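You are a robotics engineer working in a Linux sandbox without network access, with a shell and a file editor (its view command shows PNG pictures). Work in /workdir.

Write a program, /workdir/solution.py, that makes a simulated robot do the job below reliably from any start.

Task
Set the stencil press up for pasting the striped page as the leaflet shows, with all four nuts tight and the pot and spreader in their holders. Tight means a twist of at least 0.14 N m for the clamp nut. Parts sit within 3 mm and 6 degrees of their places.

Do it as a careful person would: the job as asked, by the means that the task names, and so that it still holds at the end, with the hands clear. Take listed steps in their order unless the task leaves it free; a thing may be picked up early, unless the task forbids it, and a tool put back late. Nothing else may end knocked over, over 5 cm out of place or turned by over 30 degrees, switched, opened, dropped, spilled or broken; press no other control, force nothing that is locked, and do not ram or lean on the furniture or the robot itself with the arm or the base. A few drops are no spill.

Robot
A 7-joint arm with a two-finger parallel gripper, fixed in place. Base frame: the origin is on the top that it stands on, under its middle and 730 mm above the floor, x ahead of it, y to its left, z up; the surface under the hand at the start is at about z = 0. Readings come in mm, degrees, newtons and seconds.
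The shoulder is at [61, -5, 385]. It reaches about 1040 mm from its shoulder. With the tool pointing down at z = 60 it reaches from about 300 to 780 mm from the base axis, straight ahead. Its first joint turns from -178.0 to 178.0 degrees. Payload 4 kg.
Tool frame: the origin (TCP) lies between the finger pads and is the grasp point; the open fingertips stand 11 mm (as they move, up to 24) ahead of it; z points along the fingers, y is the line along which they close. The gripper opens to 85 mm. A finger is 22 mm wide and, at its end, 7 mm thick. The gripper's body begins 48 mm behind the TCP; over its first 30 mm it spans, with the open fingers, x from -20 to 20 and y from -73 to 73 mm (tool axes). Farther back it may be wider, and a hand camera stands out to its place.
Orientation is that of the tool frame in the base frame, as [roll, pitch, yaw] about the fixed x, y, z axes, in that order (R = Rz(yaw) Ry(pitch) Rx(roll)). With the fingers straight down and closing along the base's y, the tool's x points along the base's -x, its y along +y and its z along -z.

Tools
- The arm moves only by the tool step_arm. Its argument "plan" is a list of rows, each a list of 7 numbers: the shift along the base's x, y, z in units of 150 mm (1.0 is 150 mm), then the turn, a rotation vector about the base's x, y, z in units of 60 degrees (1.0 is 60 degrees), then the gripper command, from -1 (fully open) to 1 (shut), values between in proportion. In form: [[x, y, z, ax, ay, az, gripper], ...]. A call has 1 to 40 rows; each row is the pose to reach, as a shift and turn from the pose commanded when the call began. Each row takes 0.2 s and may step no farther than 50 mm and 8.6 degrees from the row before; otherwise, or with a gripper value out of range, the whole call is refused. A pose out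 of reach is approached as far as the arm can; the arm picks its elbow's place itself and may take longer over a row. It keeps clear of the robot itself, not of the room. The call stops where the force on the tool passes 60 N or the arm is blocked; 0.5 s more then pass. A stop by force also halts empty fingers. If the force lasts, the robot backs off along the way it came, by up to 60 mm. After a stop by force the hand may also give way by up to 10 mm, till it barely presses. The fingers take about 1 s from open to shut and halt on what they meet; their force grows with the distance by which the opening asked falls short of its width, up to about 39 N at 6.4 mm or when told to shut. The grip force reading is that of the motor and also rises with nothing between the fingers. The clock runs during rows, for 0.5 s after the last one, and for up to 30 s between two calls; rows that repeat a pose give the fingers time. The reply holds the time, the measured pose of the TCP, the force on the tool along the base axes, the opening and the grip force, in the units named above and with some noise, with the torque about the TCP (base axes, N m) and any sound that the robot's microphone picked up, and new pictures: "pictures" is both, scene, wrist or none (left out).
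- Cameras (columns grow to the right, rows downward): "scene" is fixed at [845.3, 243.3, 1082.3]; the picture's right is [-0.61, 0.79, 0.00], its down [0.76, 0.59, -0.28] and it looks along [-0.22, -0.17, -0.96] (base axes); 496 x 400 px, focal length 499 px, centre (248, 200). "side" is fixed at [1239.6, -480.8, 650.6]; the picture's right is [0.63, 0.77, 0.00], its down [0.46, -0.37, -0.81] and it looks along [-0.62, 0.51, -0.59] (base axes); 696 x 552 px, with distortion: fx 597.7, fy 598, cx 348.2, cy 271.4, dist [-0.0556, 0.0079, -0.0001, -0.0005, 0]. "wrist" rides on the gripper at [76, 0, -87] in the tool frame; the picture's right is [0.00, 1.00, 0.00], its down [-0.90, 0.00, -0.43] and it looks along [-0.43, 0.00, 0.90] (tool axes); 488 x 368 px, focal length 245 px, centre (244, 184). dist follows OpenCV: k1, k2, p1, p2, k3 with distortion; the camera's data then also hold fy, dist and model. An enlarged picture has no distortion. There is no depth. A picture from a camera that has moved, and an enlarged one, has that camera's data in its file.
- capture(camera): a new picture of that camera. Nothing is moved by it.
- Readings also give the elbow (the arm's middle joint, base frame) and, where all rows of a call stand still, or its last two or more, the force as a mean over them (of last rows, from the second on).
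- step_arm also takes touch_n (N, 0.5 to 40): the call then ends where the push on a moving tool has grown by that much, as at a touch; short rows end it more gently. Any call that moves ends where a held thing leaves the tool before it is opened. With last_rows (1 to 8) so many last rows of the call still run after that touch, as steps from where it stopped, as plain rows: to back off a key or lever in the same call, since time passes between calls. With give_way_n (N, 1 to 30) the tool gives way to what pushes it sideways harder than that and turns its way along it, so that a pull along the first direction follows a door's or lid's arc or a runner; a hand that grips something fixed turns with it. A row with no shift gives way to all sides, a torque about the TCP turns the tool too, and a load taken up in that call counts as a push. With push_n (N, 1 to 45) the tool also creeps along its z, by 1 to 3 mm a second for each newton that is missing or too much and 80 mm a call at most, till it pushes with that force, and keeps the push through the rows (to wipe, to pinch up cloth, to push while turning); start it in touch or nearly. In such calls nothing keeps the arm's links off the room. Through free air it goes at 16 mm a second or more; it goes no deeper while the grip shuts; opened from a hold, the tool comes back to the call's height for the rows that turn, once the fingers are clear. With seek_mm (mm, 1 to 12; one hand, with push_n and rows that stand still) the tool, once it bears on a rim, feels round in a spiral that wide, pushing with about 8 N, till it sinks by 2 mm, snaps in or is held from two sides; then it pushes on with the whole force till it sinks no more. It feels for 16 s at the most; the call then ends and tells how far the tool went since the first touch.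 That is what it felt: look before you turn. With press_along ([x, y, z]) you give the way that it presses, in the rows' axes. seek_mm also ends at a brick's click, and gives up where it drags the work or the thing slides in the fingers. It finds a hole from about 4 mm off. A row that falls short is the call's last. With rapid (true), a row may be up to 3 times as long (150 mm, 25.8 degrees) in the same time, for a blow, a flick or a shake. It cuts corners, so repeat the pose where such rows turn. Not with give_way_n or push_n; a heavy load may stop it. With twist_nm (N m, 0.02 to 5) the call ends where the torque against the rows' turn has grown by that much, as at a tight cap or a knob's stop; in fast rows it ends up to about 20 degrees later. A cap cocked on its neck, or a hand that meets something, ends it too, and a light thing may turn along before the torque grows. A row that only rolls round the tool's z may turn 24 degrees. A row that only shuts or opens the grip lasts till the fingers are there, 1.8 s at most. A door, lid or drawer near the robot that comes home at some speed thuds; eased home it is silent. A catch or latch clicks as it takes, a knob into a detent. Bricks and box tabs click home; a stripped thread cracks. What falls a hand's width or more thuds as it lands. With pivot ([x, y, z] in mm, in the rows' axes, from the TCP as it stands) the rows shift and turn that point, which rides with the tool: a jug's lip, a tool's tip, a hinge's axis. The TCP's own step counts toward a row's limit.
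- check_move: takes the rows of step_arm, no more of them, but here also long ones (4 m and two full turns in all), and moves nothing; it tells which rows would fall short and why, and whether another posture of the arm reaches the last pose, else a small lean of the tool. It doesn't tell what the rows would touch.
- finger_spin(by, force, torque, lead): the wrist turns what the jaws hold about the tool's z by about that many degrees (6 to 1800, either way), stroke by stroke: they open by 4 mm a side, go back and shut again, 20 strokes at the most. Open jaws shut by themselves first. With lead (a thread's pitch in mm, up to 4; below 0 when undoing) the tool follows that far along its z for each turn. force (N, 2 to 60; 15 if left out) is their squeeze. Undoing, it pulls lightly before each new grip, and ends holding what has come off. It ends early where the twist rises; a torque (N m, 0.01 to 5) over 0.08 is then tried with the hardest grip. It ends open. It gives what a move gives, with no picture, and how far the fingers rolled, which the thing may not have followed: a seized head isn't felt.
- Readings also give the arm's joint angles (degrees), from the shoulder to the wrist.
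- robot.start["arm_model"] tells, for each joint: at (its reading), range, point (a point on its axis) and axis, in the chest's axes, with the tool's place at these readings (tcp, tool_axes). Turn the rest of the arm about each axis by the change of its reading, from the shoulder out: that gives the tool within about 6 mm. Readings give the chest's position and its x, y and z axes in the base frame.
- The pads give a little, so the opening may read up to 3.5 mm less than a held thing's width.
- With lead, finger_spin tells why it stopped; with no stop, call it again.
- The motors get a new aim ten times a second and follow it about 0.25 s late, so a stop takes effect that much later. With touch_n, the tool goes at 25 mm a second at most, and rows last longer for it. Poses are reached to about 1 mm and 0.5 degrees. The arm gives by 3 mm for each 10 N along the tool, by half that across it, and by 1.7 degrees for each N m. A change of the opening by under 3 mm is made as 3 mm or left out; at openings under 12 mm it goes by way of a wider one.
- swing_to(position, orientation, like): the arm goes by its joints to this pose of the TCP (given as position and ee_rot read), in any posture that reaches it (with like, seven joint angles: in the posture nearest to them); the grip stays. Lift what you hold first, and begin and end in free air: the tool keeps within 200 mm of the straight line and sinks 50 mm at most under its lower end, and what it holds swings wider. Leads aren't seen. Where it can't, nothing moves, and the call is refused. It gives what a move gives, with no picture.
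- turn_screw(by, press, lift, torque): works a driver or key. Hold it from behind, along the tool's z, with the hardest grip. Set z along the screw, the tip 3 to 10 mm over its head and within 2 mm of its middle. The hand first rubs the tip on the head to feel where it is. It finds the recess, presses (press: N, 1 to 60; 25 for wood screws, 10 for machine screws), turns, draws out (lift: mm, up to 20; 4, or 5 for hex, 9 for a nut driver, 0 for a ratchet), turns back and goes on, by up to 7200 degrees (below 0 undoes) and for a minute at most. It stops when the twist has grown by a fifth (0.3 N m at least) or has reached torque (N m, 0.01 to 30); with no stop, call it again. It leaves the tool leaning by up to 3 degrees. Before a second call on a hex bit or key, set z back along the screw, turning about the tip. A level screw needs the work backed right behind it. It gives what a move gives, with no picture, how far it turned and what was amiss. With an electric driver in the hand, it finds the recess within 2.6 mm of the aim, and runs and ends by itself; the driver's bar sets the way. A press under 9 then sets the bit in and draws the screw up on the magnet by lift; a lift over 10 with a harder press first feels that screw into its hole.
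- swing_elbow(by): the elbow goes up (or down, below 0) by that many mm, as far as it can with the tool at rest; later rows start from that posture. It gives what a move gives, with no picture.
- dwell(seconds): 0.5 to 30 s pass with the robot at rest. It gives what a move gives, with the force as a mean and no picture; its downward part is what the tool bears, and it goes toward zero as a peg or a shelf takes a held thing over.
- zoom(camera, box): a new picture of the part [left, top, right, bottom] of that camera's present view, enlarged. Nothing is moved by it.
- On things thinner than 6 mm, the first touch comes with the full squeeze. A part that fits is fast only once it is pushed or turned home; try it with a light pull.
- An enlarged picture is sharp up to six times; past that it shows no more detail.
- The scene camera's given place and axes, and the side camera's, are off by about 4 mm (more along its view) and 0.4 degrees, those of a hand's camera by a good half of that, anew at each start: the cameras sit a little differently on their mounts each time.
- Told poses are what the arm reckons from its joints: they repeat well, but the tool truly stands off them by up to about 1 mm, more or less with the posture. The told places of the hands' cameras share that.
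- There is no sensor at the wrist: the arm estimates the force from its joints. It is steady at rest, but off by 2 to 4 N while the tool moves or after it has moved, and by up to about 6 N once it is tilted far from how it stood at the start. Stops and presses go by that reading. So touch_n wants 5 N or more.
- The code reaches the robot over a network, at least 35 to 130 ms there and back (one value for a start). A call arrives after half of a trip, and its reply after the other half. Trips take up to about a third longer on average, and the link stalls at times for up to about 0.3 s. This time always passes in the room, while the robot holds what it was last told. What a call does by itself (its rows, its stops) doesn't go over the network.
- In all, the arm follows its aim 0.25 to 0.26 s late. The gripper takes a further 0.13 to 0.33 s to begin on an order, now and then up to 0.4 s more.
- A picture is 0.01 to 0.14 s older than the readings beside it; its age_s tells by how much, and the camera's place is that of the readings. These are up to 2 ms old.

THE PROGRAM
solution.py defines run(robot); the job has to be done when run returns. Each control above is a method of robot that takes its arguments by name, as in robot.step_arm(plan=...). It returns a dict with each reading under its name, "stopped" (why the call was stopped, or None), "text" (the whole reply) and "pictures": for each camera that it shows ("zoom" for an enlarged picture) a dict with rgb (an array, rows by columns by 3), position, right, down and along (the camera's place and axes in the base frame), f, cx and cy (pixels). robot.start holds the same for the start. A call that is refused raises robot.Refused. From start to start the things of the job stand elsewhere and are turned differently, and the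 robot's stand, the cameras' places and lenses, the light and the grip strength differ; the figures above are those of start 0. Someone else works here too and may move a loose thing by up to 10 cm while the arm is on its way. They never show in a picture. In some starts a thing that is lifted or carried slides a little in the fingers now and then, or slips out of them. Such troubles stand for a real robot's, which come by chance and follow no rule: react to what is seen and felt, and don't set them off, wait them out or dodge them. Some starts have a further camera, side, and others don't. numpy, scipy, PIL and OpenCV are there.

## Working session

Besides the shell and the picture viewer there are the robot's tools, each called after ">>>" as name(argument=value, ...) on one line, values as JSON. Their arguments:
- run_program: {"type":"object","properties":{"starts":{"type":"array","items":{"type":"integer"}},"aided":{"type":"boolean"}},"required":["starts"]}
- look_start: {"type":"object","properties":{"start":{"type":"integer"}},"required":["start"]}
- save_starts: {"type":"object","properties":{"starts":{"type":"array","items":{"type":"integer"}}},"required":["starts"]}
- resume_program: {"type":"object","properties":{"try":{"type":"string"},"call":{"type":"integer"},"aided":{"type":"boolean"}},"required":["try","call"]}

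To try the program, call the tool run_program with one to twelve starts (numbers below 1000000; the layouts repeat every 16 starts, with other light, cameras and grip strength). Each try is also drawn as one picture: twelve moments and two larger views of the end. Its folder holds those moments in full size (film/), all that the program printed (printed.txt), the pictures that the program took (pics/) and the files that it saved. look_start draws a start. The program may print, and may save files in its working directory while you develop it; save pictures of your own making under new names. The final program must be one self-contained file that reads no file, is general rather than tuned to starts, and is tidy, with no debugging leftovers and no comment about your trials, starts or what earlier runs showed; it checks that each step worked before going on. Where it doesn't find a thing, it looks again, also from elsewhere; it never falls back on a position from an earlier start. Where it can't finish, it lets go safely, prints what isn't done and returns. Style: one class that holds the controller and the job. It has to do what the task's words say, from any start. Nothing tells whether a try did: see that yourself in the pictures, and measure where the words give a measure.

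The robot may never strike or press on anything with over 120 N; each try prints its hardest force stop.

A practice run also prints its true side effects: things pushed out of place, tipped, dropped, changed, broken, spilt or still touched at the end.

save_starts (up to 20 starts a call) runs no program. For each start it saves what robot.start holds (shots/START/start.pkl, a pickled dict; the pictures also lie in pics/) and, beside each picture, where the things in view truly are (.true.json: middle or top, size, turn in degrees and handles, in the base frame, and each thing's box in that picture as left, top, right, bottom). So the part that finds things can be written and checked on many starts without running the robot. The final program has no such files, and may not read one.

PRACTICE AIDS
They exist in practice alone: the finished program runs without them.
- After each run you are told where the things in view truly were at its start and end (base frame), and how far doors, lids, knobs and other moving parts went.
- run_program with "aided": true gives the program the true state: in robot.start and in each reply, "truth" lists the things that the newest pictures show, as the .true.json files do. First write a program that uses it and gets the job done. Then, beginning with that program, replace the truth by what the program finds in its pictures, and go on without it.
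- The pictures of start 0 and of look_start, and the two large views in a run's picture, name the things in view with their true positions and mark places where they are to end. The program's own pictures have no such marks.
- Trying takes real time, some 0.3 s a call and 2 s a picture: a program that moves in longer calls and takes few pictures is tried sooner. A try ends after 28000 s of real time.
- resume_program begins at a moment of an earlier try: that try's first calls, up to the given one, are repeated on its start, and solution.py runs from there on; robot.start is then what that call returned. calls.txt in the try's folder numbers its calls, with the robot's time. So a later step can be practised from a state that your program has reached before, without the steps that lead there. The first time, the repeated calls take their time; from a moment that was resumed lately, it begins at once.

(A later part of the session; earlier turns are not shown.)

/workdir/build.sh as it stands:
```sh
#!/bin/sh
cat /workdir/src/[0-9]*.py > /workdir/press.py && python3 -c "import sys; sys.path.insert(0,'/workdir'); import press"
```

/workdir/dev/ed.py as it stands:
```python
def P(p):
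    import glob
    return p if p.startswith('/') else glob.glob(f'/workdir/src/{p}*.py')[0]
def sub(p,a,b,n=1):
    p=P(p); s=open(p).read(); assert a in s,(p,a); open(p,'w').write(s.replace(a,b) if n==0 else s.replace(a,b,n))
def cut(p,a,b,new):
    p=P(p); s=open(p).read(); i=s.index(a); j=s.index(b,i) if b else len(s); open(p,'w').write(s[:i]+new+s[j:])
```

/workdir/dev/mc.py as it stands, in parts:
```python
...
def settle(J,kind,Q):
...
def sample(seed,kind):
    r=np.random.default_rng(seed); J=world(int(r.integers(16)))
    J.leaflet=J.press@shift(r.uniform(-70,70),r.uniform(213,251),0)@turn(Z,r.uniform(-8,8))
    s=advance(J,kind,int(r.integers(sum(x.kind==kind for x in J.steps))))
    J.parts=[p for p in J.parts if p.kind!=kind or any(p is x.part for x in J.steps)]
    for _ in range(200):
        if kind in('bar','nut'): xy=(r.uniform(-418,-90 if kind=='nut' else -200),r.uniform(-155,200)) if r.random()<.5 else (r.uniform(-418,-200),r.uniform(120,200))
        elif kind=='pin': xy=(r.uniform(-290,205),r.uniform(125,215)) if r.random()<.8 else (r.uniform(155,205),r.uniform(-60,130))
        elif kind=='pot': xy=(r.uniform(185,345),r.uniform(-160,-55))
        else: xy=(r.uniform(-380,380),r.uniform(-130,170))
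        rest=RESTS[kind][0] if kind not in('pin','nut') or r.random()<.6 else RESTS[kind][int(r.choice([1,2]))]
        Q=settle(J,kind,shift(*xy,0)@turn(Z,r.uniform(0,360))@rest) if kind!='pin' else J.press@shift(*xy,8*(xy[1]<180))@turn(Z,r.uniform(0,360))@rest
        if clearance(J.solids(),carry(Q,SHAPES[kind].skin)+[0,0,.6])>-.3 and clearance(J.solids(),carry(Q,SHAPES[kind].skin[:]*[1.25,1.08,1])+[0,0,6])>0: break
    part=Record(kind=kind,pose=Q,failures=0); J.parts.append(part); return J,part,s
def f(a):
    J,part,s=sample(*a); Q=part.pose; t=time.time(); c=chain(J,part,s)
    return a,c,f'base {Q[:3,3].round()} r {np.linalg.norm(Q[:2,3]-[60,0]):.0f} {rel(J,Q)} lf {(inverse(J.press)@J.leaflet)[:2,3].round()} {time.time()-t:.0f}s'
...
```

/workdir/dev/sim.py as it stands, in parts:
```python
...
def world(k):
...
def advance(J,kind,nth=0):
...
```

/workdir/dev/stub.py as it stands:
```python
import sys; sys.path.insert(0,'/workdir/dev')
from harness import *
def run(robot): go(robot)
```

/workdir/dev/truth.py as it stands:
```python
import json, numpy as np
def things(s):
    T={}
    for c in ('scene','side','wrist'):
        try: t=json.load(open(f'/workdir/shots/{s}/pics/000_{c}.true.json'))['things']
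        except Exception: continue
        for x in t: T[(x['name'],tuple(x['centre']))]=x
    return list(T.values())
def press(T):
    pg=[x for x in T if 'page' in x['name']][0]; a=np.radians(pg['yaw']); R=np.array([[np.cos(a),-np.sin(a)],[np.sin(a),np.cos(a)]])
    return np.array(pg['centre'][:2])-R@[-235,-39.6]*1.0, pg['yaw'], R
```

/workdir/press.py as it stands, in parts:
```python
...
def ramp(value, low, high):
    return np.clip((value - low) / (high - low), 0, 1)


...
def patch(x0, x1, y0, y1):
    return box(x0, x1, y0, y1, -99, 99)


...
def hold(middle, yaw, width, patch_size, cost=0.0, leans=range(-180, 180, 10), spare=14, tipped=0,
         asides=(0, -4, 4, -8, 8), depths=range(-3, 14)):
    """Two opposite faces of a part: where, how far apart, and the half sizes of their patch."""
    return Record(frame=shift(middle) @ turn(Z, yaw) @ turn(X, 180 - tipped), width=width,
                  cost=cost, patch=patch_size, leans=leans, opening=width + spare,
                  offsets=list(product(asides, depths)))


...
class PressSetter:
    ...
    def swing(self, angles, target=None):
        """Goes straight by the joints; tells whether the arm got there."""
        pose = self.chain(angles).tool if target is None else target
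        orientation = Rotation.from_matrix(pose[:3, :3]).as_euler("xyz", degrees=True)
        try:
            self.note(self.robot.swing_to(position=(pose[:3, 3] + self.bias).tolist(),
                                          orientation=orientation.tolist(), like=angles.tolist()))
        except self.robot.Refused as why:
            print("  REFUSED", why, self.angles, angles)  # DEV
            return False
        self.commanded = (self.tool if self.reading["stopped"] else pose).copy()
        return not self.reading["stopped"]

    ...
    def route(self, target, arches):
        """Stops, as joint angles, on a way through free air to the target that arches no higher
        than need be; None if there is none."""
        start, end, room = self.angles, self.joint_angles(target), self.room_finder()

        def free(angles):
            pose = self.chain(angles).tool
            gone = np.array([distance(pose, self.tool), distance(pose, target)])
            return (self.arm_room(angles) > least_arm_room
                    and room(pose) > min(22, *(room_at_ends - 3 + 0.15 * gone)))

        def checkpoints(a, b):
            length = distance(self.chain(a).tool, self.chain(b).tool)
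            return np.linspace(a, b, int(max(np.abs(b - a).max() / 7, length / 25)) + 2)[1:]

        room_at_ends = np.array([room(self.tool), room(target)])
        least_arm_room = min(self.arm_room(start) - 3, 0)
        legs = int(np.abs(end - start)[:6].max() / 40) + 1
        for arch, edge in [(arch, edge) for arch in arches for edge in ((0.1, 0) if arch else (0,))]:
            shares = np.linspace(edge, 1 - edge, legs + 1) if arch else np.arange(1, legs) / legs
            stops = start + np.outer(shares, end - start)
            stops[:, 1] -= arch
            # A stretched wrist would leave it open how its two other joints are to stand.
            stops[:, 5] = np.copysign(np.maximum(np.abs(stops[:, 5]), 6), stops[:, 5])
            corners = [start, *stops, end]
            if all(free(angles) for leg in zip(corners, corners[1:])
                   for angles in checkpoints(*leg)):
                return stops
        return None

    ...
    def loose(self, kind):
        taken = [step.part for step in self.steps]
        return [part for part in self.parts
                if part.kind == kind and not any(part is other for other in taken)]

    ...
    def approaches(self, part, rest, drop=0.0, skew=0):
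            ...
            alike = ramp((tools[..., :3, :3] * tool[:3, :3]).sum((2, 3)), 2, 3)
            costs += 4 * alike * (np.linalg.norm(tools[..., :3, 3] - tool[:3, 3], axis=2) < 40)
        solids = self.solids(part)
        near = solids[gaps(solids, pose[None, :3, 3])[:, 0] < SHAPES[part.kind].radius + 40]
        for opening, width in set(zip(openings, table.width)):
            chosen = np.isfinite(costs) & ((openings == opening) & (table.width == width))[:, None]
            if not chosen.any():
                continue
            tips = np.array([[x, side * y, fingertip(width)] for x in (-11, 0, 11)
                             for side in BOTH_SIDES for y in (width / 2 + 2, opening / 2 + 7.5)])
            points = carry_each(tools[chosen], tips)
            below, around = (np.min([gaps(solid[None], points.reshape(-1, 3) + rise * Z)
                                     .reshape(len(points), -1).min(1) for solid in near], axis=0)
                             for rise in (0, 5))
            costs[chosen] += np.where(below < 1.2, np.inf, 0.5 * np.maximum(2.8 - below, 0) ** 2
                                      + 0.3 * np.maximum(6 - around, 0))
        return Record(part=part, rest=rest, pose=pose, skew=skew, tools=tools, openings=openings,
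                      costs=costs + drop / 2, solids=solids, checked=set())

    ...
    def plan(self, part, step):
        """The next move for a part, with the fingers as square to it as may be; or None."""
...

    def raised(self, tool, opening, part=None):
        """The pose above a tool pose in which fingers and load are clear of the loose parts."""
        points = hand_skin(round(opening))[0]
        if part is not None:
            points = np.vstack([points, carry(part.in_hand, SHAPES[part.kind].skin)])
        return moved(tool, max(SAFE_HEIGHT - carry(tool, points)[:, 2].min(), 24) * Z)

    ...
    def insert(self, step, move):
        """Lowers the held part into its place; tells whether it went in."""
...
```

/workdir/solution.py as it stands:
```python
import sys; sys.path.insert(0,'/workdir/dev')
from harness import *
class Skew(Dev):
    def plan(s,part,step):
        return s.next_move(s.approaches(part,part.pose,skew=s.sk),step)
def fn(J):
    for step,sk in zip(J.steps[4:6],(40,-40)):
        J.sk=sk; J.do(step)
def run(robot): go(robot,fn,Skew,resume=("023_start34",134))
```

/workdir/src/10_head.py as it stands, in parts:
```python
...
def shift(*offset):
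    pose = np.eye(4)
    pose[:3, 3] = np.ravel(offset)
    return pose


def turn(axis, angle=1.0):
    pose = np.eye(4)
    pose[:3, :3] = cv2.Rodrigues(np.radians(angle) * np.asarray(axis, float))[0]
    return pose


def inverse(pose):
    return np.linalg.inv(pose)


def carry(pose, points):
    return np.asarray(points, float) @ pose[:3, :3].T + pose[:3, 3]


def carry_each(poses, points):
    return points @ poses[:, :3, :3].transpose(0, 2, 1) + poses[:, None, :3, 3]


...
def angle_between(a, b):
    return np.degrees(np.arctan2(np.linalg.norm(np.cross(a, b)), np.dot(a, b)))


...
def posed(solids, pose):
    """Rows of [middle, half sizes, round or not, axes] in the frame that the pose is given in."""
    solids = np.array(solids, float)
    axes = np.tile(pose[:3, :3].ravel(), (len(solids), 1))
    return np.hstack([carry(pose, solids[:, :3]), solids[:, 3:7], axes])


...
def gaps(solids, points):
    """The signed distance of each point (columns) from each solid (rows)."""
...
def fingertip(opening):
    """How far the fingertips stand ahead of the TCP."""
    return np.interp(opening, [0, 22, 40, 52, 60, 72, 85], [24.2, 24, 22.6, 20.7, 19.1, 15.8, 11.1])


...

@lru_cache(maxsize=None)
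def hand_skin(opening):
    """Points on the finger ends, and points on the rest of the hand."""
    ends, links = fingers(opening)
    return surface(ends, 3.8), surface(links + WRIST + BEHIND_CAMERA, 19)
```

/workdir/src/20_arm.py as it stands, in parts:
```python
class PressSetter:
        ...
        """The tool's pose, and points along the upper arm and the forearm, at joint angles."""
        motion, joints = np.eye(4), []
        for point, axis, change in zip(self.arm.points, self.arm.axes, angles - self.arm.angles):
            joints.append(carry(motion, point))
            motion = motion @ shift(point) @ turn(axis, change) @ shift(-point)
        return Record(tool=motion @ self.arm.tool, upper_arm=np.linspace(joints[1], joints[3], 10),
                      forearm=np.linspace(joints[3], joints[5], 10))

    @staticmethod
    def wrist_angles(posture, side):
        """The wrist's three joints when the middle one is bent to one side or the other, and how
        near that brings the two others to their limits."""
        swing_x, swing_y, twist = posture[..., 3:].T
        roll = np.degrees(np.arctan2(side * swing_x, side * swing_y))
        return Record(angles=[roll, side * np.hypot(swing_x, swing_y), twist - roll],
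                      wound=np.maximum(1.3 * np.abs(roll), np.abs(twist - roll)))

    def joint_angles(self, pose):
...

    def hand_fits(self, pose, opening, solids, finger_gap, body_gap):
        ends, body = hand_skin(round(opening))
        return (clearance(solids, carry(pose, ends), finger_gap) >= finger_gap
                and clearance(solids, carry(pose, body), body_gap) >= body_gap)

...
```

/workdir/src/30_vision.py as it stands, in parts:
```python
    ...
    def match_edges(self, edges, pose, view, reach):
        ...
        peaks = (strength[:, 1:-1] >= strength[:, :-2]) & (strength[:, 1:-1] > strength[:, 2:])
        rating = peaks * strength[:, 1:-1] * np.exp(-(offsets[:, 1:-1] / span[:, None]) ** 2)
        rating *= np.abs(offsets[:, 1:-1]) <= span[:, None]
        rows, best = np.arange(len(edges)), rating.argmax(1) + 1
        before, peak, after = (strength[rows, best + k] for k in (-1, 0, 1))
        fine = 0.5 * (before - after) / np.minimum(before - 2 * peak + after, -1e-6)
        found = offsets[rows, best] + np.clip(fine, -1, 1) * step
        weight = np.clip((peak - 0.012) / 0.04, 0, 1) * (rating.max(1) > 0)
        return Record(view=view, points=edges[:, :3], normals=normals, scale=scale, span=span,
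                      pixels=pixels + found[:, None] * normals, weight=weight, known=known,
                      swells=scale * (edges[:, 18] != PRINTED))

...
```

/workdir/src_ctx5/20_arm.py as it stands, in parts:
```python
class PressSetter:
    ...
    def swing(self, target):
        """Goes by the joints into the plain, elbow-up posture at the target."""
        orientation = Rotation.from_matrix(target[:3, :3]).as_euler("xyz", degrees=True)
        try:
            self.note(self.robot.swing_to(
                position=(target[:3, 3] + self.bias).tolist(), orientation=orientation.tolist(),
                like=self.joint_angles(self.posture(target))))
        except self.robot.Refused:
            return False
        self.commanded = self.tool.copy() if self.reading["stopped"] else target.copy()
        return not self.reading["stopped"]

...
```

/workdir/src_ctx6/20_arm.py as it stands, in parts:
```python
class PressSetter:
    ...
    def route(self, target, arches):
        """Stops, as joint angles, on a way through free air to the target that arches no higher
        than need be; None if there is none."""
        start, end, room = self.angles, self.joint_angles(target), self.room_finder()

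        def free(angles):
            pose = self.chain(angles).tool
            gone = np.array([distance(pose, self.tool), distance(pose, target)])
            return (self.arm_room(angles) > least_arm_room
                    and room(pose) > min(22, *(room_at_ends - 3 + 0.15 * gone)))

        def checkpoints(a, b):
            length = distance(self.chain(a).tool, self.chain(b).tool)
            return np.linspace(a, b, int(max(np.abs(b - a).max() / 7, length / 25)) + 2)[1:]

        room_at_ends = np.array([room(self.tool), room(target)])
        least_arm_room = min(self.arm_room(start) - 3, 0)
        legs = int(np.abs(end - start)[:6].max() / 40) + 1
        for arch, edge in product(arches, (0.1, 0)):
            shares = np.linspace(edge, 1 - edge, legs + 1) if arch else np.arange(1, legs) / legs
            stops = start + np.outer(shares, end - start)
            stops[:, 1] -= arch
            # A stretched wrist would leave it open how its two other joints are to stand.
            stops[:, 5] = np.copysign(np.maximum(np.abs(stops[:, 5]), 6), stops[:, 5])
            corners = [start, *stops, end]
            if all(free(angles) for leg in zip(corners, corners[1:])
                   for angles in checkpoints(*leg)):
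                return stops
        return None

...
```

```bash
cd /workdir && python3 - <<'E'
import sys; sys.path.insert(0,'dev')
from ed import *
sub('20','''        for arch, edge in [(arch, edge) for arch in arches for edge in ((0.1, 0) if arch else (0,))]:
''','''        for arch, edge in product(arches, (0.1, 0)):
''')
sub('20','''        except self.robot.Refused as why:
            print("  REFUSED", why, self.angles, angles)  # DEV
''','''        except self.robot.Refused:
            print("  REFUSED", self.angles, angles)  # DEV
''')
import glob
for p in sorted(glob.glob('src/[0-9]*.py')):
    s=open(p).read().strip('\n')+'\n'
    n=p[4:6]
    s={'10':'','15':'\n\n','17':'\n\n','20':'\n\n'}.get(n,'\n')+s
    open(p,'w').write(s)
E
cat > final.sh <<'E'
#!/bin/sh
# builds the self-contained program
cd /workdir && ./build.sh && grep -v '# DEV$' press.py > final.py && python3 dev/lint.py final.py
E
chmod +x final.sh
cat > dev/lint.py <<'E'
import ast,sys,re,collections
s=open(sys.argv[1]).read(); t=ast.parse(s)
loads=collections.Counter(n.id for n in ast.walk(t) if isinstance(n,ast.Name) and isinstance(n.ctx,ast.Load))
attrs=collections.Counter(n.attr for n in ast.walk(t) if isinstance(n,ast.Attribute) and isinstance(n.ctx,ast.Load))
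for n in ast.walk(t):
    if isinstance(n,ast.FunctionDef):
        if not loads[n.name] and not attrs[n.name] and not n.name.startswith('__'): print('unused fn',n.name)
        L={x.id for x in ast.walk(n) if isinstance(x,ast.Name) and isinstance(x.ctx,ast.Load)}
        for x in ast.walk(n):
            if isinstance(x,ast.Name) and isinstance(x.ctx,ast.Store) and x.id not in L and x.id!='_': print('unused local',n.name,x.id)
            if isinstance(x,ast.arg) and x.arg not in L: print('unused arg',n.name,x.arg)
    if isinstance(n,ast.Attribute) and isinstance(n.ctx,ast.Store) and not attrs[n.attr]: print('unused attr',n.attr)
    if isinstance(n,ast.Call) and getattr(n.func,'id','')=='Record':
        for k in n.keywords:
            if k.arg and not attrs[k.arg]: print('unused field',k.arg)
for n in t.body:
    if isinstance(n,ast.Assign):
        for x in ast.walk(n):
            if isinstance(x,ast.Name) and isinstance(x.ctx,ast.Store) and not loads[x.id] and x.id!='_': print('unused const',x.id)
for i,l in enumerate(s.split('\n'),1):
    if len(l)>100 or 'dev_' in l or 'DEV' in l or l!=l.rstrip(): print(i,l)
print('triple blanks',len(re.findall(r'\n\n\n\n',s)),'lines',s.count('\n'),'prints',s.count('print('))
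E
./final.sh; cat tmp/mc1.txt | tail -5
```

```text
unused arg hand_fits self
unused arg raised self
unused field span
triple blanks 0 lines 1840 prints 3
  17 ['NONE'] base [265. 748.   8.] r 776 [378.3 119.7   8. ] z[0. 0. 1.] yaw 13.2 lf [-47. 234.] 0s
  21 ['NONE'] base [ 853. -207.    8.] r 819 [-369.19  -72.21    8.  ] z[0. 0. 1.] yaw -28.4 lf [ 15. 240.] 0s
  23 ['NONE'] base [296. 233.   8.] r 332 [334.86  60.41   8.  ] z[0. 0. 1.] yaw -50.7 lf [ 20. 218.] 0s
  29 ['NONE'] base [208. 149.   8.] r 210 [338.32 132.03   8.  ] z[0. 0. 1.] yaw -164.0 lf [  1. 233.] 0s
  31 ['NONE'] base [222. 125.   8.] r 205 [260.28 139.07   8.  ] z[0. 0. 1.] yaw -173.7 lf [-61. 239.] 0s
```

```bash
cd /workdir && cat > tmp/t1.py <<'E'
import sys; sys.path.insert(0,'/workdir/dev')
from mc import *
for k in (14,18,25,42,55,90): print(f((k,'pin')))
print(f((60,'nut')))
E
timeout 570 python3 tmp/t1.py; cat tmp/mc1.txt | tail -5
```

```text
((14, 'pin'), ['S22(15>0,d0.0)', 'G11(60>30,d3.5)'], 'base [383. 114.   7.] r 343 [-18.56 193.61   7.  ] z[-0.9  -0.44  0.  ] yaw -153.9 lf [-19. 240.] 21s')
((18, 'pin'), ['S23(15>15,d0.0)', 'G11(60>30,d3.5)'], 'base [ 501. -227.    7.] r 496 [-134.77  191.26    7.  ] z[ 0.95 -0.32  0.  ] yaw -18.6 lf [ 30. 224.] 16s')
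((25, 'pin'), ['NONE'], 'base [ 491. -250.    7.] r 498 [-194.42  214.18    7.  ] z[0.15 0.99 0.  ] yaw 81.3 lf [-70. 221.] 1s')
((42, 'pin'), ['S24(30>0,d0.0)', 'G12(50>40,d3.5)'], 'base [268.   3.   7.] r 208 [192.93 193.5    7.  ] z[-0.95  0.31  0.  ] yaw 162.1 lf [ -9. 246.] 18s')
((55, 'pin'), ['S22(15>0,d0.0)', 'G10(60>30,d3.5)'], 'base [313.  35.   7.] r 255 [ 82.85 188.38   7.  ] z[-1.    0.06  0.  ] yaw 176.8 lf [ 52. 221.] 17s')
((90, 'pin'), ['NONE'], 'base [296. 142.   7.] r 276 [-227.93  187.99    7.  ] z[1. 0. 0.] yaw 0.1 lf [ 25. 233.] 1s')
((60, 'nut'), ['NONE'], 'base [183. -81.   6.] r 147 [-297.98  197.45    6.  ] z[-0.  0. -1.] yaw -65.0 lf [-66. 215.] 1s')
  17 ['NONE'] base [265. 748.   8.] r 776 [378.3 119.7   8. ] z[0. 0. 1.] yaw 13.2 lf [-47. 234.] 0s
  21 ['NONE'] base [ 853. -207.    8.] r 819 [-369.19  -72.21    8.  ] z[0. 0. 1.] yaw -28.4 lf [ 15. 240.] 0s
  23 ['NONE'] base [296. 233.   8.] r 332 [334.86  60.41   8.  ] z[0. 0. 1.] yaw -50.7 lf [ 20. 218.] 0s
  29 ['NONE'] base [208. 149.   8.] r 210 [338.32 132.03   8.  ] z[0. 0. 1.] yaw -164.0 lf [  1. 233.] 0s
  31 ['NONE'] base [222. 125.   8.] r 205 [260.28 139.07   8.  ] z[0. 0. 1.] yaw -173.7 lf [-61. 239.] 0s
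```

```bash
cd /workdir && tail -n +8 tmp/mc1.txt | cut -c1-150; ps aux | grep -c "mc.py"; cat > tmp/t2.py <<'E'
import sys; sys.path.insert(0,'/workdir/dev')
from sim import *
for k in range(16):
    J=world(k); print(k,'press',J.press[:2,3].round(), round(np.degrees(np.arctan2(J.press[1,0],J.press[0,0]))), ' '.join(f"{p.kind[:3]}{(inverse(J.press)@p.pose)[:2,3].round().astype(int).tolist()}" for p in J.parts if p.kind in('page','stencil','spreader','pot','pin')))
E
python3 tmp/t2.py
```

```text
pot bad 0 of 100 staged 0
spreader bad 0 of 40 staged 20
page bad 11 of 40 staged 0
  0 ['NONE'] base [740. -50.   8.] r 681 [-229.13 -102.77    8.  ] z[0. 0. 1.] yaw -151.1 lf [-32. 215.] 0s
  3 ['NONE'] base [808. 168.   8.] r 766 [320.02 -68.27   8.  ] z[0. 0. 1.] yaw -53.7 lf [-37. 243.] 0s
  10 ['NONE'] base [796. 165.   8.] r 754 [308.96 -62.17   8.  ] z[0. 0. 1.] yaw -52.8 lf [-41. 244.] 0s
  13 ['NONE'] base [362. 354.   8.] r 465 [ 374.5  -120.96    8.  ] z[0. 0. 1.] yaw -144.4 lf [ 50. 244.] 0s
  16 ['NONE'] base [ 748. -244.    8.] r 730 [-371.91   28.      8.  ] z[0. 0. 1.] yaw -26.1 lf [-10. 217.] 0s
  21 ['NONE'] base [ 875. -188.    8.] r 836 [-370.97 -101.14    8.  ] z[0. 0. 1.] yaw 122.1 lf [ 15. 240.] 0s
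  22 ['NONE'] base [853. 206.   8.] r 819 [378.13 -73.47   8.  ] z[0. 0. 1.] yaw -133.7 lf [-42. 216.] 0s
  23 ['NONE'] base [338. 330.   8.] r 431 [374.26 -37.29   8.  ] z[0. 0. 1.] yaw -78.3 lf [ 20. 218.] 0s
  29 ['NONE'] base [ 828. -109.    8.] r 775 [-281.79 -123.78    8.  ] z[0. 0. 1.] yaw 141.8 lf [  1. 233.] 0s
  33 ['NONE'] base [418. 292.   8.] r 462 [ 291.43 -117.07    8.  ] z[0. 0. 1.] yaw -161.6 lf [ 10. 248.] 0s
  36 ['NONE'] base [ 724. -103.    8.] r 671 [-254.38 -104.41    8.  ] z[0. 0. 1.] yaw 171.2 lf [-14. 247.] 0s
stencil bad 10 of 40 staged 0
  8 ['NONE'] base [298. 717.   8.] r 755 [346.63  86.03   8.  ] z[0. 0. 1.] yaw -4.0 lf [ 68. 225.] 0s
  9 ['NONE'] base [141. 150.   8.] r 170 [336.16 129.09   8.  ] z[0. 0. 1.] yaw 175.7 lf [-30. 236.] 0s
  13 ['NONE'] base [261. 238.   8.] r 312 [364.21  31.5    8.  ] z[0. 0. 1.] yaw -94.6 lf [ 50. 244.] 0s
  14 ['NONE'] base [ 435. -279.    8.] r 468 [-259.74 -121.16    8.  ] z[0. 0. 1.] yaw -26.5 lf [-19. 240.] 0s
  16 ['NONE'] base [178. 238.   8.] r 265 [371.79  90.73   8.  ] z[0. 0. 1.] yaw -171.6 lf [-10. 217.] 0s
  17 ['NONE'] base [265. 748.   8.] r 776 [378.3 119.7   8. ] z[0. 0. 1.] yaw 13.2 lf [-47. 234.] 0s
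  21 ['NONE'] base [ 853. -207.    8.] r 819 [-369.19  -72.21    8.  ] z[0. 0. 1.] yaw -28.4 lf [ 15. 240.] 0s
  23 ['NONE'] base [296. 233.   8.] r 332 [334.86  60.41   8.  ] z[0. 0. 1.] yaw -50.7 lf [ 20. 218.] 0s
  29 ['NONE'] base [208. 149.   8.] r 210 [338.32 132.03   8.  ] z[0. 0. 1.] yaw -164.0 lf [  1. 233.] 0s
  31 ['NONE'] base [222. 125.   8.] r 205 [260.28 139.07   8.  ] z[0. 0. 1.] yaw -173.7 lf [-61. 239.] 0s
1
0 press [576.  39.] 135 pag[-235, -40] ste[269, 110] pin[-58, 175] pin[-116, 164] pot[269, -156] spr[240, 6]
1 press [541.   3.] 135 pag[-235, -40] ste[271, 110] pin[-152, 187] pin[43, 235] pot[271, -152] spr[240, 6]
2 press [533. -10.] 45 pag[-235, -40] ste[270, 109] pin[138, 163] pin[-2, 127] pot[210, -89] spr[240, 6]
3 press [484. 370.] 90 pag[-235, -40] ste[270, 109] pin[159, 1] pin[-246, 165] pot[329, -85] spr[240, 6]
4 press [541.   3.] 135 pag[-235, -40] ste[271, 110] pin[-282, 185] pin[-100, 185] pot[299, -159] spr[240, 6]
5 press [463. -81.] 45 pag[-235, -40] ste[269, 110] pin[-188, 173] pin[201, -54] pot[271, -157] spr[240, 6]
6 press [470.   3.] 135 pag[-235, -40] ste[271, 110] pin[-55, 216] pin[-151, 158] pot[266, -120] spr[240, 6]
7 press [463. -81.] 45 pag[-235, -40] ste[269, 110] pin[87, 150] pin[90, 187] pot[265, -87] spr[240, 6]
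8 press [505.  39.] 135 pag[-235, -40] ste[269, 110] pin[100, 168] pin[-172, 141] pot[230, -128] spr[240, 6]
9 press [533. -10.] 45 pag[-235, -40] ste[270, 109] pin[-119, 178] pin[181, -54] pot[186, -125] spr[240, 6]
10 press [484. 370.] 90 pag[-235, -40] ste[270, 109] pin[155, 130] pot[339, -90] spr[240, 6]
11 press [384. 370.] 90 pag[-235, -40] ste[270, 109] pin[71, 131] pin[159, 25] pot[291, -131] spr[240, 6]
12 press [533. -10.] 45 pag[-235, -40] ste[270, 109] pin[156, 93] pin[-66, 185] pot[194, -155] spr[240, 6]
13 press [505.  39.] 135 pag[-235, -40] ste[269, 110] pin[-131, 134] pin[41, 185] pot[275, -74] spr[240, 6]
14 press [541.   3.] 135 pag[-235, -40] ste[271, 110] pin[-248, 135] pin[155, 120] pot[188, -134] spr[240, 6]
15 press [505. 109.] 135 pag[-235, -40] ste[270, 109] pin[125, 146] pin[-132, 168] pot[284, -58] spr[240, 6]
```

```bash
cd /workdir && timeout 550 python3 dev/why.py page 0,3,13,16,23,33,36;  timeout 550 python3 dev/why.py stencil 8,13,14,23; for d in runs/02[013]_start*; do [ -f $d/log.txt ] && grep -B3 -A14 ANEW $d/log.txt | grep -v "sight\|\] press" | awk -v d=$d '/ANEW/{print d; print prev; n=4} n>0{print; n--} {prev=$0}' | head -6 | cut -c1-150; done
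```

```text
0 steep 3924 strain ok 1743 tips ok 1452 neigh []
    fam 32 col 0 cost 1.8 post [ 2. 79. 35.  0. 67. 72.] above 0.5 arm 72 fing 0.6 body 25.4 who 51/52
    fam 45 col 0 cost 2.1 post [   2.   79.   35.   -0.   67. -108.] above 0.8 arm 72 fing 0.6 body 25.4 who 51/52
    fam 6 col 0 cost 0.6 post [  2.  79.  35.   0.  67. -18.] above 0.5 arm 72 fing -0.3 body 24.6 who 51/52
    fam 11 col 0 cost 3.2 post [ 11.  70.  96.  22. -31. -25.] above 0.1 arm 77 fing -0.9 body 7.6 who 21/52
3 steep 3924 strain ok 762 tips ok 188 neigh []
    fam 9 col 0 cost 2.5 post [ 24.  74.  53.  16.  26. -26.] above 0.1 arm 83 fing 0.3 body 25.5 who 51/52
    fam 16 col 0 cost 3.9 post [ 24.  74.  53.  16.  26. 154.] above 1.1 arm 83 fing 0.3 body 25.5 who 51/52
    fam 8 col 0 cost 1.9 post [ 22.  80.  36.  11.  47. -25.] above 0.2 arm 81 fing 0.1 body 24.8 who 51/52
    fam 17 col 0 cost 3.4 post [ 22.  80.  36.  11.  47. 155.] above 1.3 arm 81 fing 0.1 body 24.8 who 51/52
13 steep 3924 strain ok 3059 tips ok 2631 neigh []
    fam 32 col 0 cost 1.3 post [54. 58. 88.  0. 34. 27.] above 0.0 arm 70 fing 0.6 body 25.4 who 51/52
    fam 45 col 0 cost 2.3 post [  54.   58.   88.   -0.   34. -153.] above 1.0 arm 70 fing 0.6 body 25.4 who 51/52
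    fam 6 col 0 cost 0.1 post [ 54.  58.  88.  -0.  34. -63.] above 0.1 arm 70 fing -0.3 body 24.6 who 51/52
    fam 19 col 0 cost 0.9 post [ 54.  58.  88.  -0.  34. 117.] above 0.4 arm 70 fing -0.3 body 24.6 who 51/52
16 steep 3924 strain ok 2398 tips ok 0 neigh [('bar', -3), ('nut', -4)]
23 steep 3924 strain ok 2622 tips ok 2229 neigh []
    fam 45 col 0 cost 1.4 post [ 60.  52. 110.  -0.  18. -94.] above 0.2 arm 44 fing 0.6 body 25.4 who 51/52
    fam 32 col 0 cost 1.6 post [ 60.  52. 110.   0.  18.  86.] above 0.1 arm 44 fing 0.6 body 25.4 who 51/52
    fam 6 col 0 cost 0.2 post [ 60.  52. 110.   0.  18.  -4.] above 0.0 arm 44 fing -0.3 body 24.6 who 51/52
    fam 3 col 0 cost 1.3 post [59. 68. 72. -2. 69. -3.] above 0.0 arm 10 fing -1.0 body 17.9 who 51/52
33 steep 3924 strain ok 3039 tips ok 2583 neigh []
    fam 32 col 0 cost 1.2 post [43. 59. 88.  0. 34. 21.] above 0.0 arm 93 fing 0.6 body 25.4 who 51/52
    fam 45 col 0 cost 2.5 post [  43.   59.   88.   -0.   34. -159.] above 1.2 arm 93 fing 0.6 body 25.4 who 51/52
    fam 6 col 0 cost 0.2 post [ 43.  58.  88.   0.  34. -69.] above 0.1 arm 93 fing -0.3 body 24.6 who 51/52
    fam 19 col 0 cost 0.8 post [ 43.  58.  88.  -0.  34. 111.] above 0.3 arm 93 fing -0.3 body 24.6 who 51/52
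36 steep 3924 strain ok 1866 tips ok 1542 neigh []
    fam 19 col 0 cost 5.0 post [ -4.  85.  20.  -0.  75. 130.] above 3.3 arm 105 fing -0.5 body 22.6 who 51/52
    fam 6 col 0 cost 4.2 post [ -4.  85.  20.   0.  75. -50.] above 2.7 arm 105 fing -0.5 body 22.6 who 51/52
    fam 11 col 0 cost 3.7 post [ 14.  77.  67.  45.   9. -52.] above 0.6 arm 105 fing -0.9 body 9.3 who 50/52
    fam 9 col 0 cost 1.5 post [  7.  73.  59.  27.  29. -49.] above 0.2 arm 105 fing -1.0 body 17.9 who 51/52
8 steep 3952 strain ok 486 tips ok 128 neigh []
    fam 15 col 0 cost 5.4 post [  61.   69.   76.  -16.   -3. -160.] above 1.4 arm 154 fing 0.0 body 11.6 who 41/52
    fam 9 col 0 cost 2.6 post [ 63.  70.  66. -12.  16.  19.] above 0.0 arm 150 fing -0.0 body 16.7 who 41/52
    fam 7 col 0 cost 2.7 post [66. 82. 27. -4. 61. 18.] above 1.1 arm 122 fing -0.1 body 24.8 who 41/52
    fam 8 col 0 cost 1.6 post [64. 74. 50. -8. 37. 18.] above 0.0 arm 140 fing -0.2 body 21.7 who 41/52
13 steep 3952 strain ok 2239 tips ok 657 neigh []
    fam 5 col 0 cost 0.7 post [ 40.  50. 122.   0.  17.   1.] above 0.0 arm 70 fing 0.5 body 20.2 who 40/52
    fam 6 col 0 cost 0.9 post [ 40.  49. 133.   0.  -2.   1.] above 0.7 arm 70 fing 0.4 body 24.1 who 40/52
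    fam 32 col 0 cost 2.9 post [ 40.  50. 133.  -0.  -2.  91.] above 0.9 arm 70 fing 0.1 body 25.4 who 51/52
    fam 45 col 0 cost 2.6 post [ 40.  50. 133.   0.  -2. -89.] above 0.9 arm 70 fing 0.1 body 25.4 who 51/52
14 steep 3952 strain ok 3263 tips ok 2788 neigh []
    fam 29 col 0 cost 4.2 post [-28.  57. 116.  20. -15. 138.] above 0.8 arm 82 fing 0.5 body 25.8 who 51/52
    fam 45 col 0 cost 1.2 post [-40.  57.  92.   0.  31. -31.] above 0.0 arm 81 fing 0.4 body 25.4 who 51/52
    fam 32 col 0 cost 2.3 post [-40.  57.  92.  -0.  31. 149.] above 0.9 arm 81 fing 0.4 body 25.4 who 51/52
    fam 44 col 0 cost 1.3 post [-43.  62.  80.  -5.  47. -30.] above 0.0 arm 81 fing -0.1 body 25.0 who 51/52
23 steep 3952 strain ok 3469 tips ok 875 neigh []
    fam 30 col 0 cost 6.1 post [ 54.  53. 134.  17. -17. 120.] above 1.4 arm 85 fing 0.3 body 28.6 who 51/52
    fam 45 col 0 cost 1.9 post [ 38.  50. 121.   0.   9. -44.] above 0.1 arm 86 fing 0.2 body 26.4 who 51/52
    fam 32 col 0 cost 3.0 post [ 38.  50. 121.  -0.   9. 136.] above 0.8 arm 86 fing 0.2 body 26.4 who 51/52
    fam 6 col 0 cost 1.1 post [ 38.  50. 121.   0.   9.  46.] above 0.1 arm 86 fing 0.0 body 20.8 who 40/52
runs/020_start18
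  [106] pot 0.10 [207.88 -91.33  36.75] z[0.03 0.05 1.  ] yaw 3.6
  ANEW t 1156.5
  [108] pot 0.91 [209.88 -88.19  29.87] z[-0. -0.  1.] yaw 2.9
runs/020_start19
The nut slipped out of the fingers.
  ANEW t 214.1
  [65] nut 0.79 [-175.49   86.44   14.41] z[ 0.03 -0.02 -1.  ] yaw 179.2
MOVE nut t=218.3 cost 20.1 stage True [-300.   -80.    18.8] z[ 0.  1. -0.] yaw -177.6 from tilt 60 post [  4.  81.  67. -44.  75. 133.] to tilt 30 po
  elbow 212.16807572878454 600.7345474041676 41.50056292388784 None (array([-0.2 , -0.11, -0.36]), array([ 0.16,  0.03, -0.01])) [-1.6, 75.8, -10.1, 6
runs/020_start21
  [129] nut 0.20 [-114.31  -59.2    51.76] z[-0. -0. -1.] yaw -180.0
  ANEW t 962.3
  elbow 136.62377561287354 355.6584260252124 25.646740270938682 None (array([ 0.29, -0.31,  0.04]), array([-0.09,  0.05,  0.  ])) [0.6, 12.3, 23.7, 12
  [136] nut 0.95 [-395.72  -28.97   13.8 ] z[0. 0. 1.] yaw -0.5
MOVE nut t=983.0 cost 0.3 stage False  from tilt 0 post [-69.  51. 114.  -0.  15.  -6.] to tilt 0 post [-29.  47. 112.  -0.  21. -46.] grip [ 0.  -0. 
runs/020_start26
  [118] spreader 0.26 [-262.3   -45.35   13.7 ] z[ 0.47  0.77 -0.43] yaw 149.6
  ANEW t 1225.5
  [120] spreader 0.93 [-261.15  -43.21   13.7 ] z[ 0.5   0.87 -0.  ] yaw 149.9
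MOVE spreader t=1229.3 cost 8.9 stage False  from tilt 40 post [ 37.  61. 121.  37. -18. -68.] to tilt 50 post [ 64.  67.  89.  44.  -2. 125.] grip [-
  elbow 209.2119586051096 455.89349664698017 47.24202137059441 None (array([-0.58, -0.1 ,  0.21]), array([-0.  , -0.  ,  0.21])) [47.4, 53.1, 12.0, 12
runs/020_start28
The stencil slipped out of the fingers.
  ANEW t 167.4
  [90] stencil 0.98 [271.35 101.89   7.93] z[0. 0. 1.] yaw 0.4
  [91] nut 0.36 [ 14.81 -23.52  33.69] z[-0.9   0.19  0.4 ] yaw 174.5
  [92] spreader 0.91 [240.17   4.38  20.63] z[ 1. -0. -0.] yaw 89.9
runs/021_start19
  [87] nut 0.08 [-333.29   58.77   16.19] z[ 0.19 -0.37  0.91] yaw -62.9
  ANEW t 685.9
  elbow 167.99403268007495 322.9125700594235 67.03775038370469 None (array([ 0.67, -0.12,  0.03]), array([-0.02, -0.  ,  0.2 ])) [-43.8, 22.2, -29.1, 
  [91] nut 0.93 [-311.42  113.29   13.83] z[0. 0. 1.] yaw 3.4
MOVE nut t=700.0 cost 0.8 stage False  from tilt 10 post [ 12.  51. 121.   1.  19.   7.] to tilt 10 post [ 44.  64.  63.  -3.  62. -16.] grip [ 0.26 -
runs/021_start39
  [31] page 0.23 [-237.01  -40.55    8.  ] z[0. 0. 1.] yaw -1.1
  ANEW t 47.2
  elbow 161.88396167610085 394.2034287631139 54.66750073949664 None (array([-0.16,  0.01, -0.  ]), array([-0.18,  0.2 ,  0.01])) [-90.1, 20.1, -25.1, 
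  [33] page 0.97 [-295.74  -38.83    8.01] z[0. 0. 1.] yaw -3.2
  [34] bar 0.33 [-57.88 144.83  29.43] z[ 0.07 -0.07  0.99] yaw 91.8
runs/023_start22
  [63] pin 0.00 [ 7. 78. 28.] z[-0. -0.  1.] yaw 0.0
  ANEW t 180.0
  [68] pin 0.62 [-55.4  216.56   7.  ] z[ 0.23 -0.97 -0.  ] yaw 13.6
  [70] pin 0.76 [-55.33 216.17   6.  ] z[-0.  0. -1.] yaw 177.5
MOVE pin t=202.3 cost 77.1 stage True [-200.   20.   14.] z[-0.  0. -1.] yaw 44.9 from tilt 10 post [-23.  52. 120.   9.  12.  66.] to tilt 10 post [-
runs/023_start30
  [46] stencil 0.52 [270.56 110.94   7.87] z[-0.  0.  1.] yaw 0.3
  ANEW t 135.8
  [48] stencil 0.98 [300.55 110.77   7.89] z[-0.  0.  1.] yaw 0.5
  [49] spreader 0.90 [240.3    6.06  20.57] z[ 1. -0.  0.] yaw 89.9
MOVE stencil t=145.1 cost 6.1 stage False  from tilt 10 post [ 39.  50. 125.   1.  14.   6.] to tilt 10 post [ 7. 63. 70.  7. 54. 41.] grip [-53.59   
runs/023_start33
  [102] nut 0.05 [-389.17  -48.27   16.21] z[0.41 0.02 0.91] yaw 1.8
  ANEW t 554.2
  [104] nut 0.91 [-321.7   -91.18   13.96] z[-0. -0.  1.] yaw 3.7
MOVE nut t=558.1 cost 1.5 stage False  from tilt 20 post [-12.  77.  43.  -0.  40.   0.] to tilt 20 post [ 20.  50. 107.  18.  13. -61.] grip [-8.51 -
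  [105] nut 0.88 [-321.62  -91.01   13.96] z[-0. -0.  1.] yaw 3.7
runs/023_start34
  [26] page 0.13 [-237.17  -37.04    7.97] z[-0.  0.  1.] yaw 0.7
  ANEW t 46.5
  [28] page 0.96 [-296.8   -19.92    7.97] z[-0.  0.  1.] yaw -3.5
MOVE page t=54.9 cost 1.9 stage False  from tilt 10 post [-40.  50. 127.  -2.  13.  -9.] to tilt 10 post [ -3.  51. 109.  -7.  27. -44.] grip [77.39 -
  [29] page 0.94 [-295.6   -19.25    7.97] z[-0.  0.  1.] yaw -3.5
```

```bash
cd /workdir && python3 - <<'E'
import sys; sys.path.insert(0,'dev')
from ed import *
sub('10','''@lru_cache(maxsize=None)
def hand_skin(''','''def tip_corners(width, opening):
    """Points round the area that the fingertips sweep as they shut on a part."""
    return np.array([[x, side * y, fingertip(width)] for x in (-11, 0, 11) for side in BOTH_SIDES
                     for y in (width / 2 + 2, opening / 2 + 7.5)])


@lru_cache(maxsize=None)
def hand_skin(''')
cut('50','''            tips = np.array([[x, side''','''            below, around''','''            points = carry_each(tools[chosen], tip_corners(width, opening))
''')
cut('17','''@lru_cache(maxsize=None)
def grips''',None,'''@lru_cache(maxsize=None)
def grips(kind):
    """The ways to hold a part: the tool's pose in its frame, and a cost for a scant hold."""
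    itself, rows = posed(SHAPES[kind].solids, np.eye(4)), []
    patch_grid = np.array(list(product(np.linspace(-1, 1, 5), [0], np.linspace(-0.95, 0.95, 11))))
    for family, (faces, lean) in enumerate((faces, lean) for faces in HOLDS[kind]
                                           for lean in faces.leans):
        contact = carry(turn(Y, -lean), patch_grid * [faces.patch[0], 0, faces.patch[1]])
        tips = tip_corners(faces.width, faces.opening)
        for aside, depth in faces.offsets:
            inside = (np.abs(contact[:, 0] + aside) <= 10.5) * (depth - contact[:, 2])
            tool = faces.frame @ turn(Y, lean) @ shift(-aside, 0, depth - fingertip(faces.width))
            if np.mean(inside > 0) >= 0.3 and gaps(itself, carry(tool, tips)).min() > 0.9:
                covered = np.mean(0.5 * (inside > 0) + 0.5 * ramp(inside, 0, 3.5))
                cost = faces.cost + 5 * (1 - covered) ** 2 + 0.03 * abs(aside) + 0.01 * depth
                rows.append((tool, cost, faces.width, faces.opening, family))
    return Record(**dict(zip(("tool", "cost", "width", "opening", "family"),
                             map(np.array, zip(*rows)))))
''')
sub('30','''scale=scale, span=span,
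                      pixels=pixels + found[:, None] * normals, weight=weight, known=known,
''','''scale=scale, known=known,
                      pixels=pixels + found[:, None] * normals, weight=weight,
''')
sub('20','''    def hand_fits(self, pose,''','''    @staticmethod
    def hand_fits(pose,''')
sub('60','''    def raised(self, tool,''','''    @staticmethod
    def raised(tool,''')
sub('/workdir/dev/mc.py',"        else: xy=(r.uniform(-380,380),r.uniform(-130,170))\n","""        elif kind in('page','stencil'):
            a=r.uniform(0,6.283); xy=np.array((-235,-40) if kind=='page' else (270,110))+r.uniform(0,105)*np.array([np.cos(a),np.sin(a)])
        else: xy=(r.uniform(-380,380),r.uniform(-130,170))
""")
sub('/workdir/dev/mc.py',"Q=settle(J,kind,shift(*xy,0)@turn(Z,r.uniform(0,360))@rest)","Q=settle(J,kind,shift(*xy,0)@turn(Z,r.uniform(-25,25) if kind in('page','stencil') else r.uniform(0,360))@rest)")
E
grep -n "\.span" -r dev src | head; ./final.sh; cat > tmp/t3.py <<'E'
import sys; sys.path.insert(0,'/workdir/dev')
from sim import *
for k in SYMMETRIES:
    t=time.time(); print(k,len(grips(k).cost),round(time.time()-t,2))
for k in range(16):
    J=world(k)
    o=[]
    for kind in('page','stencil'):
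        s=advance(J,kind) ; p=J.loose(kind)[0]; m=J.plan(p,s); o.append(f'{kind} {m.cost:.1f} st{m.staging} tilt {angle_between(m.start[:3,2],-Z):.0f} grip {m.in_hand[:3,3].round(1)} w{m.width}'); J=world(k)
    print(k,*o)
E
python3 tmp/t3.py; grep -h "^MOVE \(page\|stencil\)" runs/023_start*/log.txt | sed 's/post \[[^]]*\]//g' | cut -c1-150
```

```text
triple blanks 0 lines 1846 prints 3
page 1600 0.22
stencil 1716 0.22
nut 5281 0.34
pin 5042 0.33
pot 2730 0.18
spreader 9912 0.67
bar 5040 0.32
0 page 0.7 stFalse tilt 0 grip [ -0.  -77.   30.1] w14 stencil 0.8 stFalse tilt 0 grip [ 0.  56.  28.1] w12
1 page 0.7 stFalse tilt 0 grip [ -0.  -77.   30.1] w14 stencil 1.5 stFalse tilt 0 grip [ 0.  56.  28.1] w12
2 page 1.6 stFalse tilt 0 grip [ 0.  77.  30.1] w14 stencil 0.3 stFalse tilt 0 grip [  0.  -56.   28.1] w12
3 page 1.2 stFalse tilt 0 grip [ 0.  77.  30.1] w14 stencil 1.6 stFalse tilt 10 grip [ -1.6 -56.   30. ] w12
4 page 0.7 stFalse tilt 0 grip [ -0.  -77.   30.1] w14 stencil 1.5 stFalse tilt 0 grip [ 0.  56.  28.1] w12
5 page 2.0 stFalse tilt 10 grip [77.4 -0.  15.9] w30 stencil 0.4 stFalse tilt 0 grip [  0.  -56.   28.1] w12
6 page 0.9 stFalse tilt 0 grip [ -0.  -77.   30.1] w14 stencil 2.7 stFalse tilt 10 grip [-53.6   0.   38. ] w30
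7 page 2.0 stFalse tilt 10 grip [77.4 -0.  15.9] w30 stencil 0.4 stFalse tilt 0 grip [  0.  -56.   28.1] w12
8 page 0.8 stFalse tilt 0 grip [ -0.  -77.   30.1] w14 stencil 1.8 stFalse tilt 0 grip [ 0.  56.  28.1] w12
9 page 1.6 stFalse tilt 0 grip [ 0.  77.  30.1] w14 stencil 0.3 stFalse tilt 0 grip [  0.  -56.   28.1] w12
10 page 1.2 stFalse tilt 0 grip [ 0.  77.  30.1] w14 stencil 1.6 stFalse tilt 10 grip [ -1.6 -56.   30. ] w12
11 page 1.8 stFalse tilt 0 grip [ 0.  77.  30.1] w14 stencil 0.9 stFalse tilt 0 grip [  0.  -56.   28.1] w12
12 page 1.6 stFalse tilt 0 grip [ 0.  77.  30.1] w14 stencil 0.3 stFalse tilt 0 grip [  0.  -56.   28.1] w12
13 page 0.8 stFalse tilt 0 grip [ -0.  -77.   30.1] w14 stencil 1.8 stFalse tilt 0 grip [ 0.  56.  28.1] w12
14 page 0.7 stFalse tilt 0 grip [ -0.  -77.   30.1] w14 stencil 1.5 stFalse tilt 0 grip [ 0.  56.  28.1] w12
15 page 0.8 stFalse tilt 0 grip [ -0.  -77.   30.1] w14 stencil 1.0 stFalse tilt 0 grip [ 0.  56.  28.1] w12
MOVE page t=49.6 cost 0.7 stage False  from tilt 0  to tilt 0  grip [ -0.   -77.    30.07]
MOVE page t=55.9 cost 0.6 stage False  from tilt 0  to tilt 0  grip [ -0.   -77.    30.07]
MOVE page t=102.8 cost 1.8 stage False  from tilt 0  to tilt 0  grip [77.   -0.   27.38]
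MOVE page t=109.6 cost 1.4 stage False  from tilt 0  to tilt 0  grip [77.   -0.   27.38]
MOVE stencil t=188.0 cost 1.8 stage False  from tilt 0  to tilt 0  grip [-56.     0.    26.38]
MOVE stencil t=192.7 cost 1.5 stage False  from tilt 0  to tilt 0  grip [-56.     0.    26.38]
MOVE page t=56.6 cost 0.7 stage False  from tilt 0  to tilt 0  grip [ -0.   -77.    30.07]
MOVE page t=62.4 cost 0.6 stage False  from tilt 0  to tilt 0  grip [ -0.   -77.    30.07]
MOVE stencil t=147.8 cost 2.2 stage False  from tilt 10  to tilt 10  grip [-53.59   0.    37.97]
MOVE stencil t=155.2 cost 1.7 stage False  from tilt 10  to tilt 10  grip [-53.59   0.    37.97]
MOVE page t=80.0 cost 1.3 stage False  from tilt 0  to tilt 0  grip [ -0.   -77.    30.07]
MOVE page t=92.0 cost 0.8 stage False  from tilt 0  to tilt 0  grip [ -0.   -77.    30.07]
MOVE stencil t=421.1 cost 3.8 stage False  from tilt 10  to tilt 10  grip [-53.59   0.    38.97]
MOVE stencil t=430.6 cost 3.0 stage False  from tilt 10  to tilt 10  grip [-53.59   0.    38.97]
MOVE page t=32.6 cost 0.8 stage False  from tilt 0  to tilt 0  grip [ -0.   -77.    30.07]
MOVE page t=42.4 cost 0.6 stage False  from tilt 0  to tilt 0  grip [ -0.   -77.    30.07]
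MOVE stencil t=126.6 cost 1.9 stage False  from tilt 10  to tilt 10  grip [-53.59   0.    37.97]
MOVE stencil t=130.8 cost 1.7 stage False  from tilt 10  to tilt 10  grip [-53.59   0.    37.97]
MOVE stencil t=145.1 cost 6.1 stage False  from tilt 10  to tilt 10  grip [-53.59   0.    37.97]
MOVE stencil t=156.5 cost 5.7 stage False  from tilt 10  to tilt 10  grip [-53.59   0.    37.97]
MOVE page t=52.3 cost 0.9 stage False  from tilt 0  to tilt 0  grip [ -0.   -77.    30.07]
MOVE page t=59.5 cost 0.7 stage False  from tilt 0  to tilt 0  grip [ -0.   -77.    30.07]
MOVE stencil t=145.3 cost 1.7 stage False  from tilt 0  to tilt 0  grip [-56.     0.    26.38]
MOVE stencil t=150.3 cost 1.5 stage False  from tilt 0  to tilt 0  grip [-56.     0.    26.38]
MOVE page t=87.0 cost 0.6 stage False  from tilt 0  to tilt 0  grip [ -0.   -77.    30.07]
MOVE page t=95.5 cost 0.6 stage False  from tilt 0  to tilt 0  grip [ -0.   -77.    30.07]
MOVE stencil t=200.9 cost 2.3 stage False  from tilt 10  to tilt 10  grip [-53.59   0.    37.97]
MOVE stencil t=211.9 cost 1.7 stage False  from tilt 10  to tilt 10  grip [-53.59   0.    37.97]
MOVE page t=39.1 cost 1.7 stage False  from tilt 10  to tilt 10  grip [77.39 -0.   14.87]
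MOVE page t=54.9 cost 1.9 stage False  from tilt 10  to tilt 10  grip [77.39 -0.   14.87]
MOVE page t=64.1 cost 1.8 stage False  from tilt 10  to tilt 10  grip [77.39 -0.   14.87]
MOVE stencil t=136.7 cost 1.4 stage False  from tilt 0  to tilt 0  grip [-56.     0.    26.38]
MOVE stencil t=145.1 cost 1.2 stage False  from tilt 0  to tilt 0  grip [-56.     0.    26.38]
MOVE page t=56.4 cost 1.9 stage False  from tilt 10  to tilt 10  grip [77.39 -0.   14.87]
MOVE page t=64.0 cost 1.6 stage False  from tilt 10  to tilt 10  grip [77.39 -0.   14.87]
MOVE stencil t=147.3 cost 1.4 stage False  from tilt 0  to tilt 0  grip [-56.     0.    26.38]
MOVE stencil t=155.7 cost 1.2 stage False  from tilt 0  to tilt 0  grip [-56.     0.    26.38]
```

```bash
cd /workdir && python3 - <<'E'
import sys; sys.path.insert(0,'dev')
from ed import *
sub('17','.min() > 0.9:','.min() > 1.5:')
E
./final.sh; python3 tmp/t3.py | head -12; timeout 560 python3 dev/mc.py page,stencil 40 | cut -c1-150
```

```text
triple blanks 0 lines 1846 prints 3
page 1116 0.2
stencil 1280 0.21
nut 5281 0.34
pin 5042 0.33
pot 2730 0.16
spreader 9912 0.63
bar 5040 0.31
0 page 0.7 stFalse tilt 0 grip [ -0.  -77.   30.1] w14 stencil 1.0 stFalse tilt 0 grip [ 0.  56.  29.1] w12
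1 page 0.7 stFalse tilt 0 grip [ -0.  -77.   30.1] w14 stencil 1.7 stFalse tilt 0 grip [ 0.  56.  29.1] w12
2 page 1.6 stFalse tilt 0 grip [ 0.  77.  30.1] w14 stencil 0.5 stFalse tilt 0 grip [  0.  -56.   29.1] w12
3 page 1.2 stFalse tilt 0 grip [ 0.  77.  30.1] w14 stencil 1.8 stFalse tilt 10 grip [ -1.6 -56.   31. ] w12
4 page 0.7 stFalse tilt 0 grip [ -0.  -77.   30.1] w14 stencil 1.7 stFalse tilt 0 grip [ 0.  56.  29.1] w12
page bad 0 of 40 staged 0
stencil bad 0 of 40 staged 0
```

```bash
cd /workdir && cp dev/stub.py solution.py
```

```text
(no output)
```

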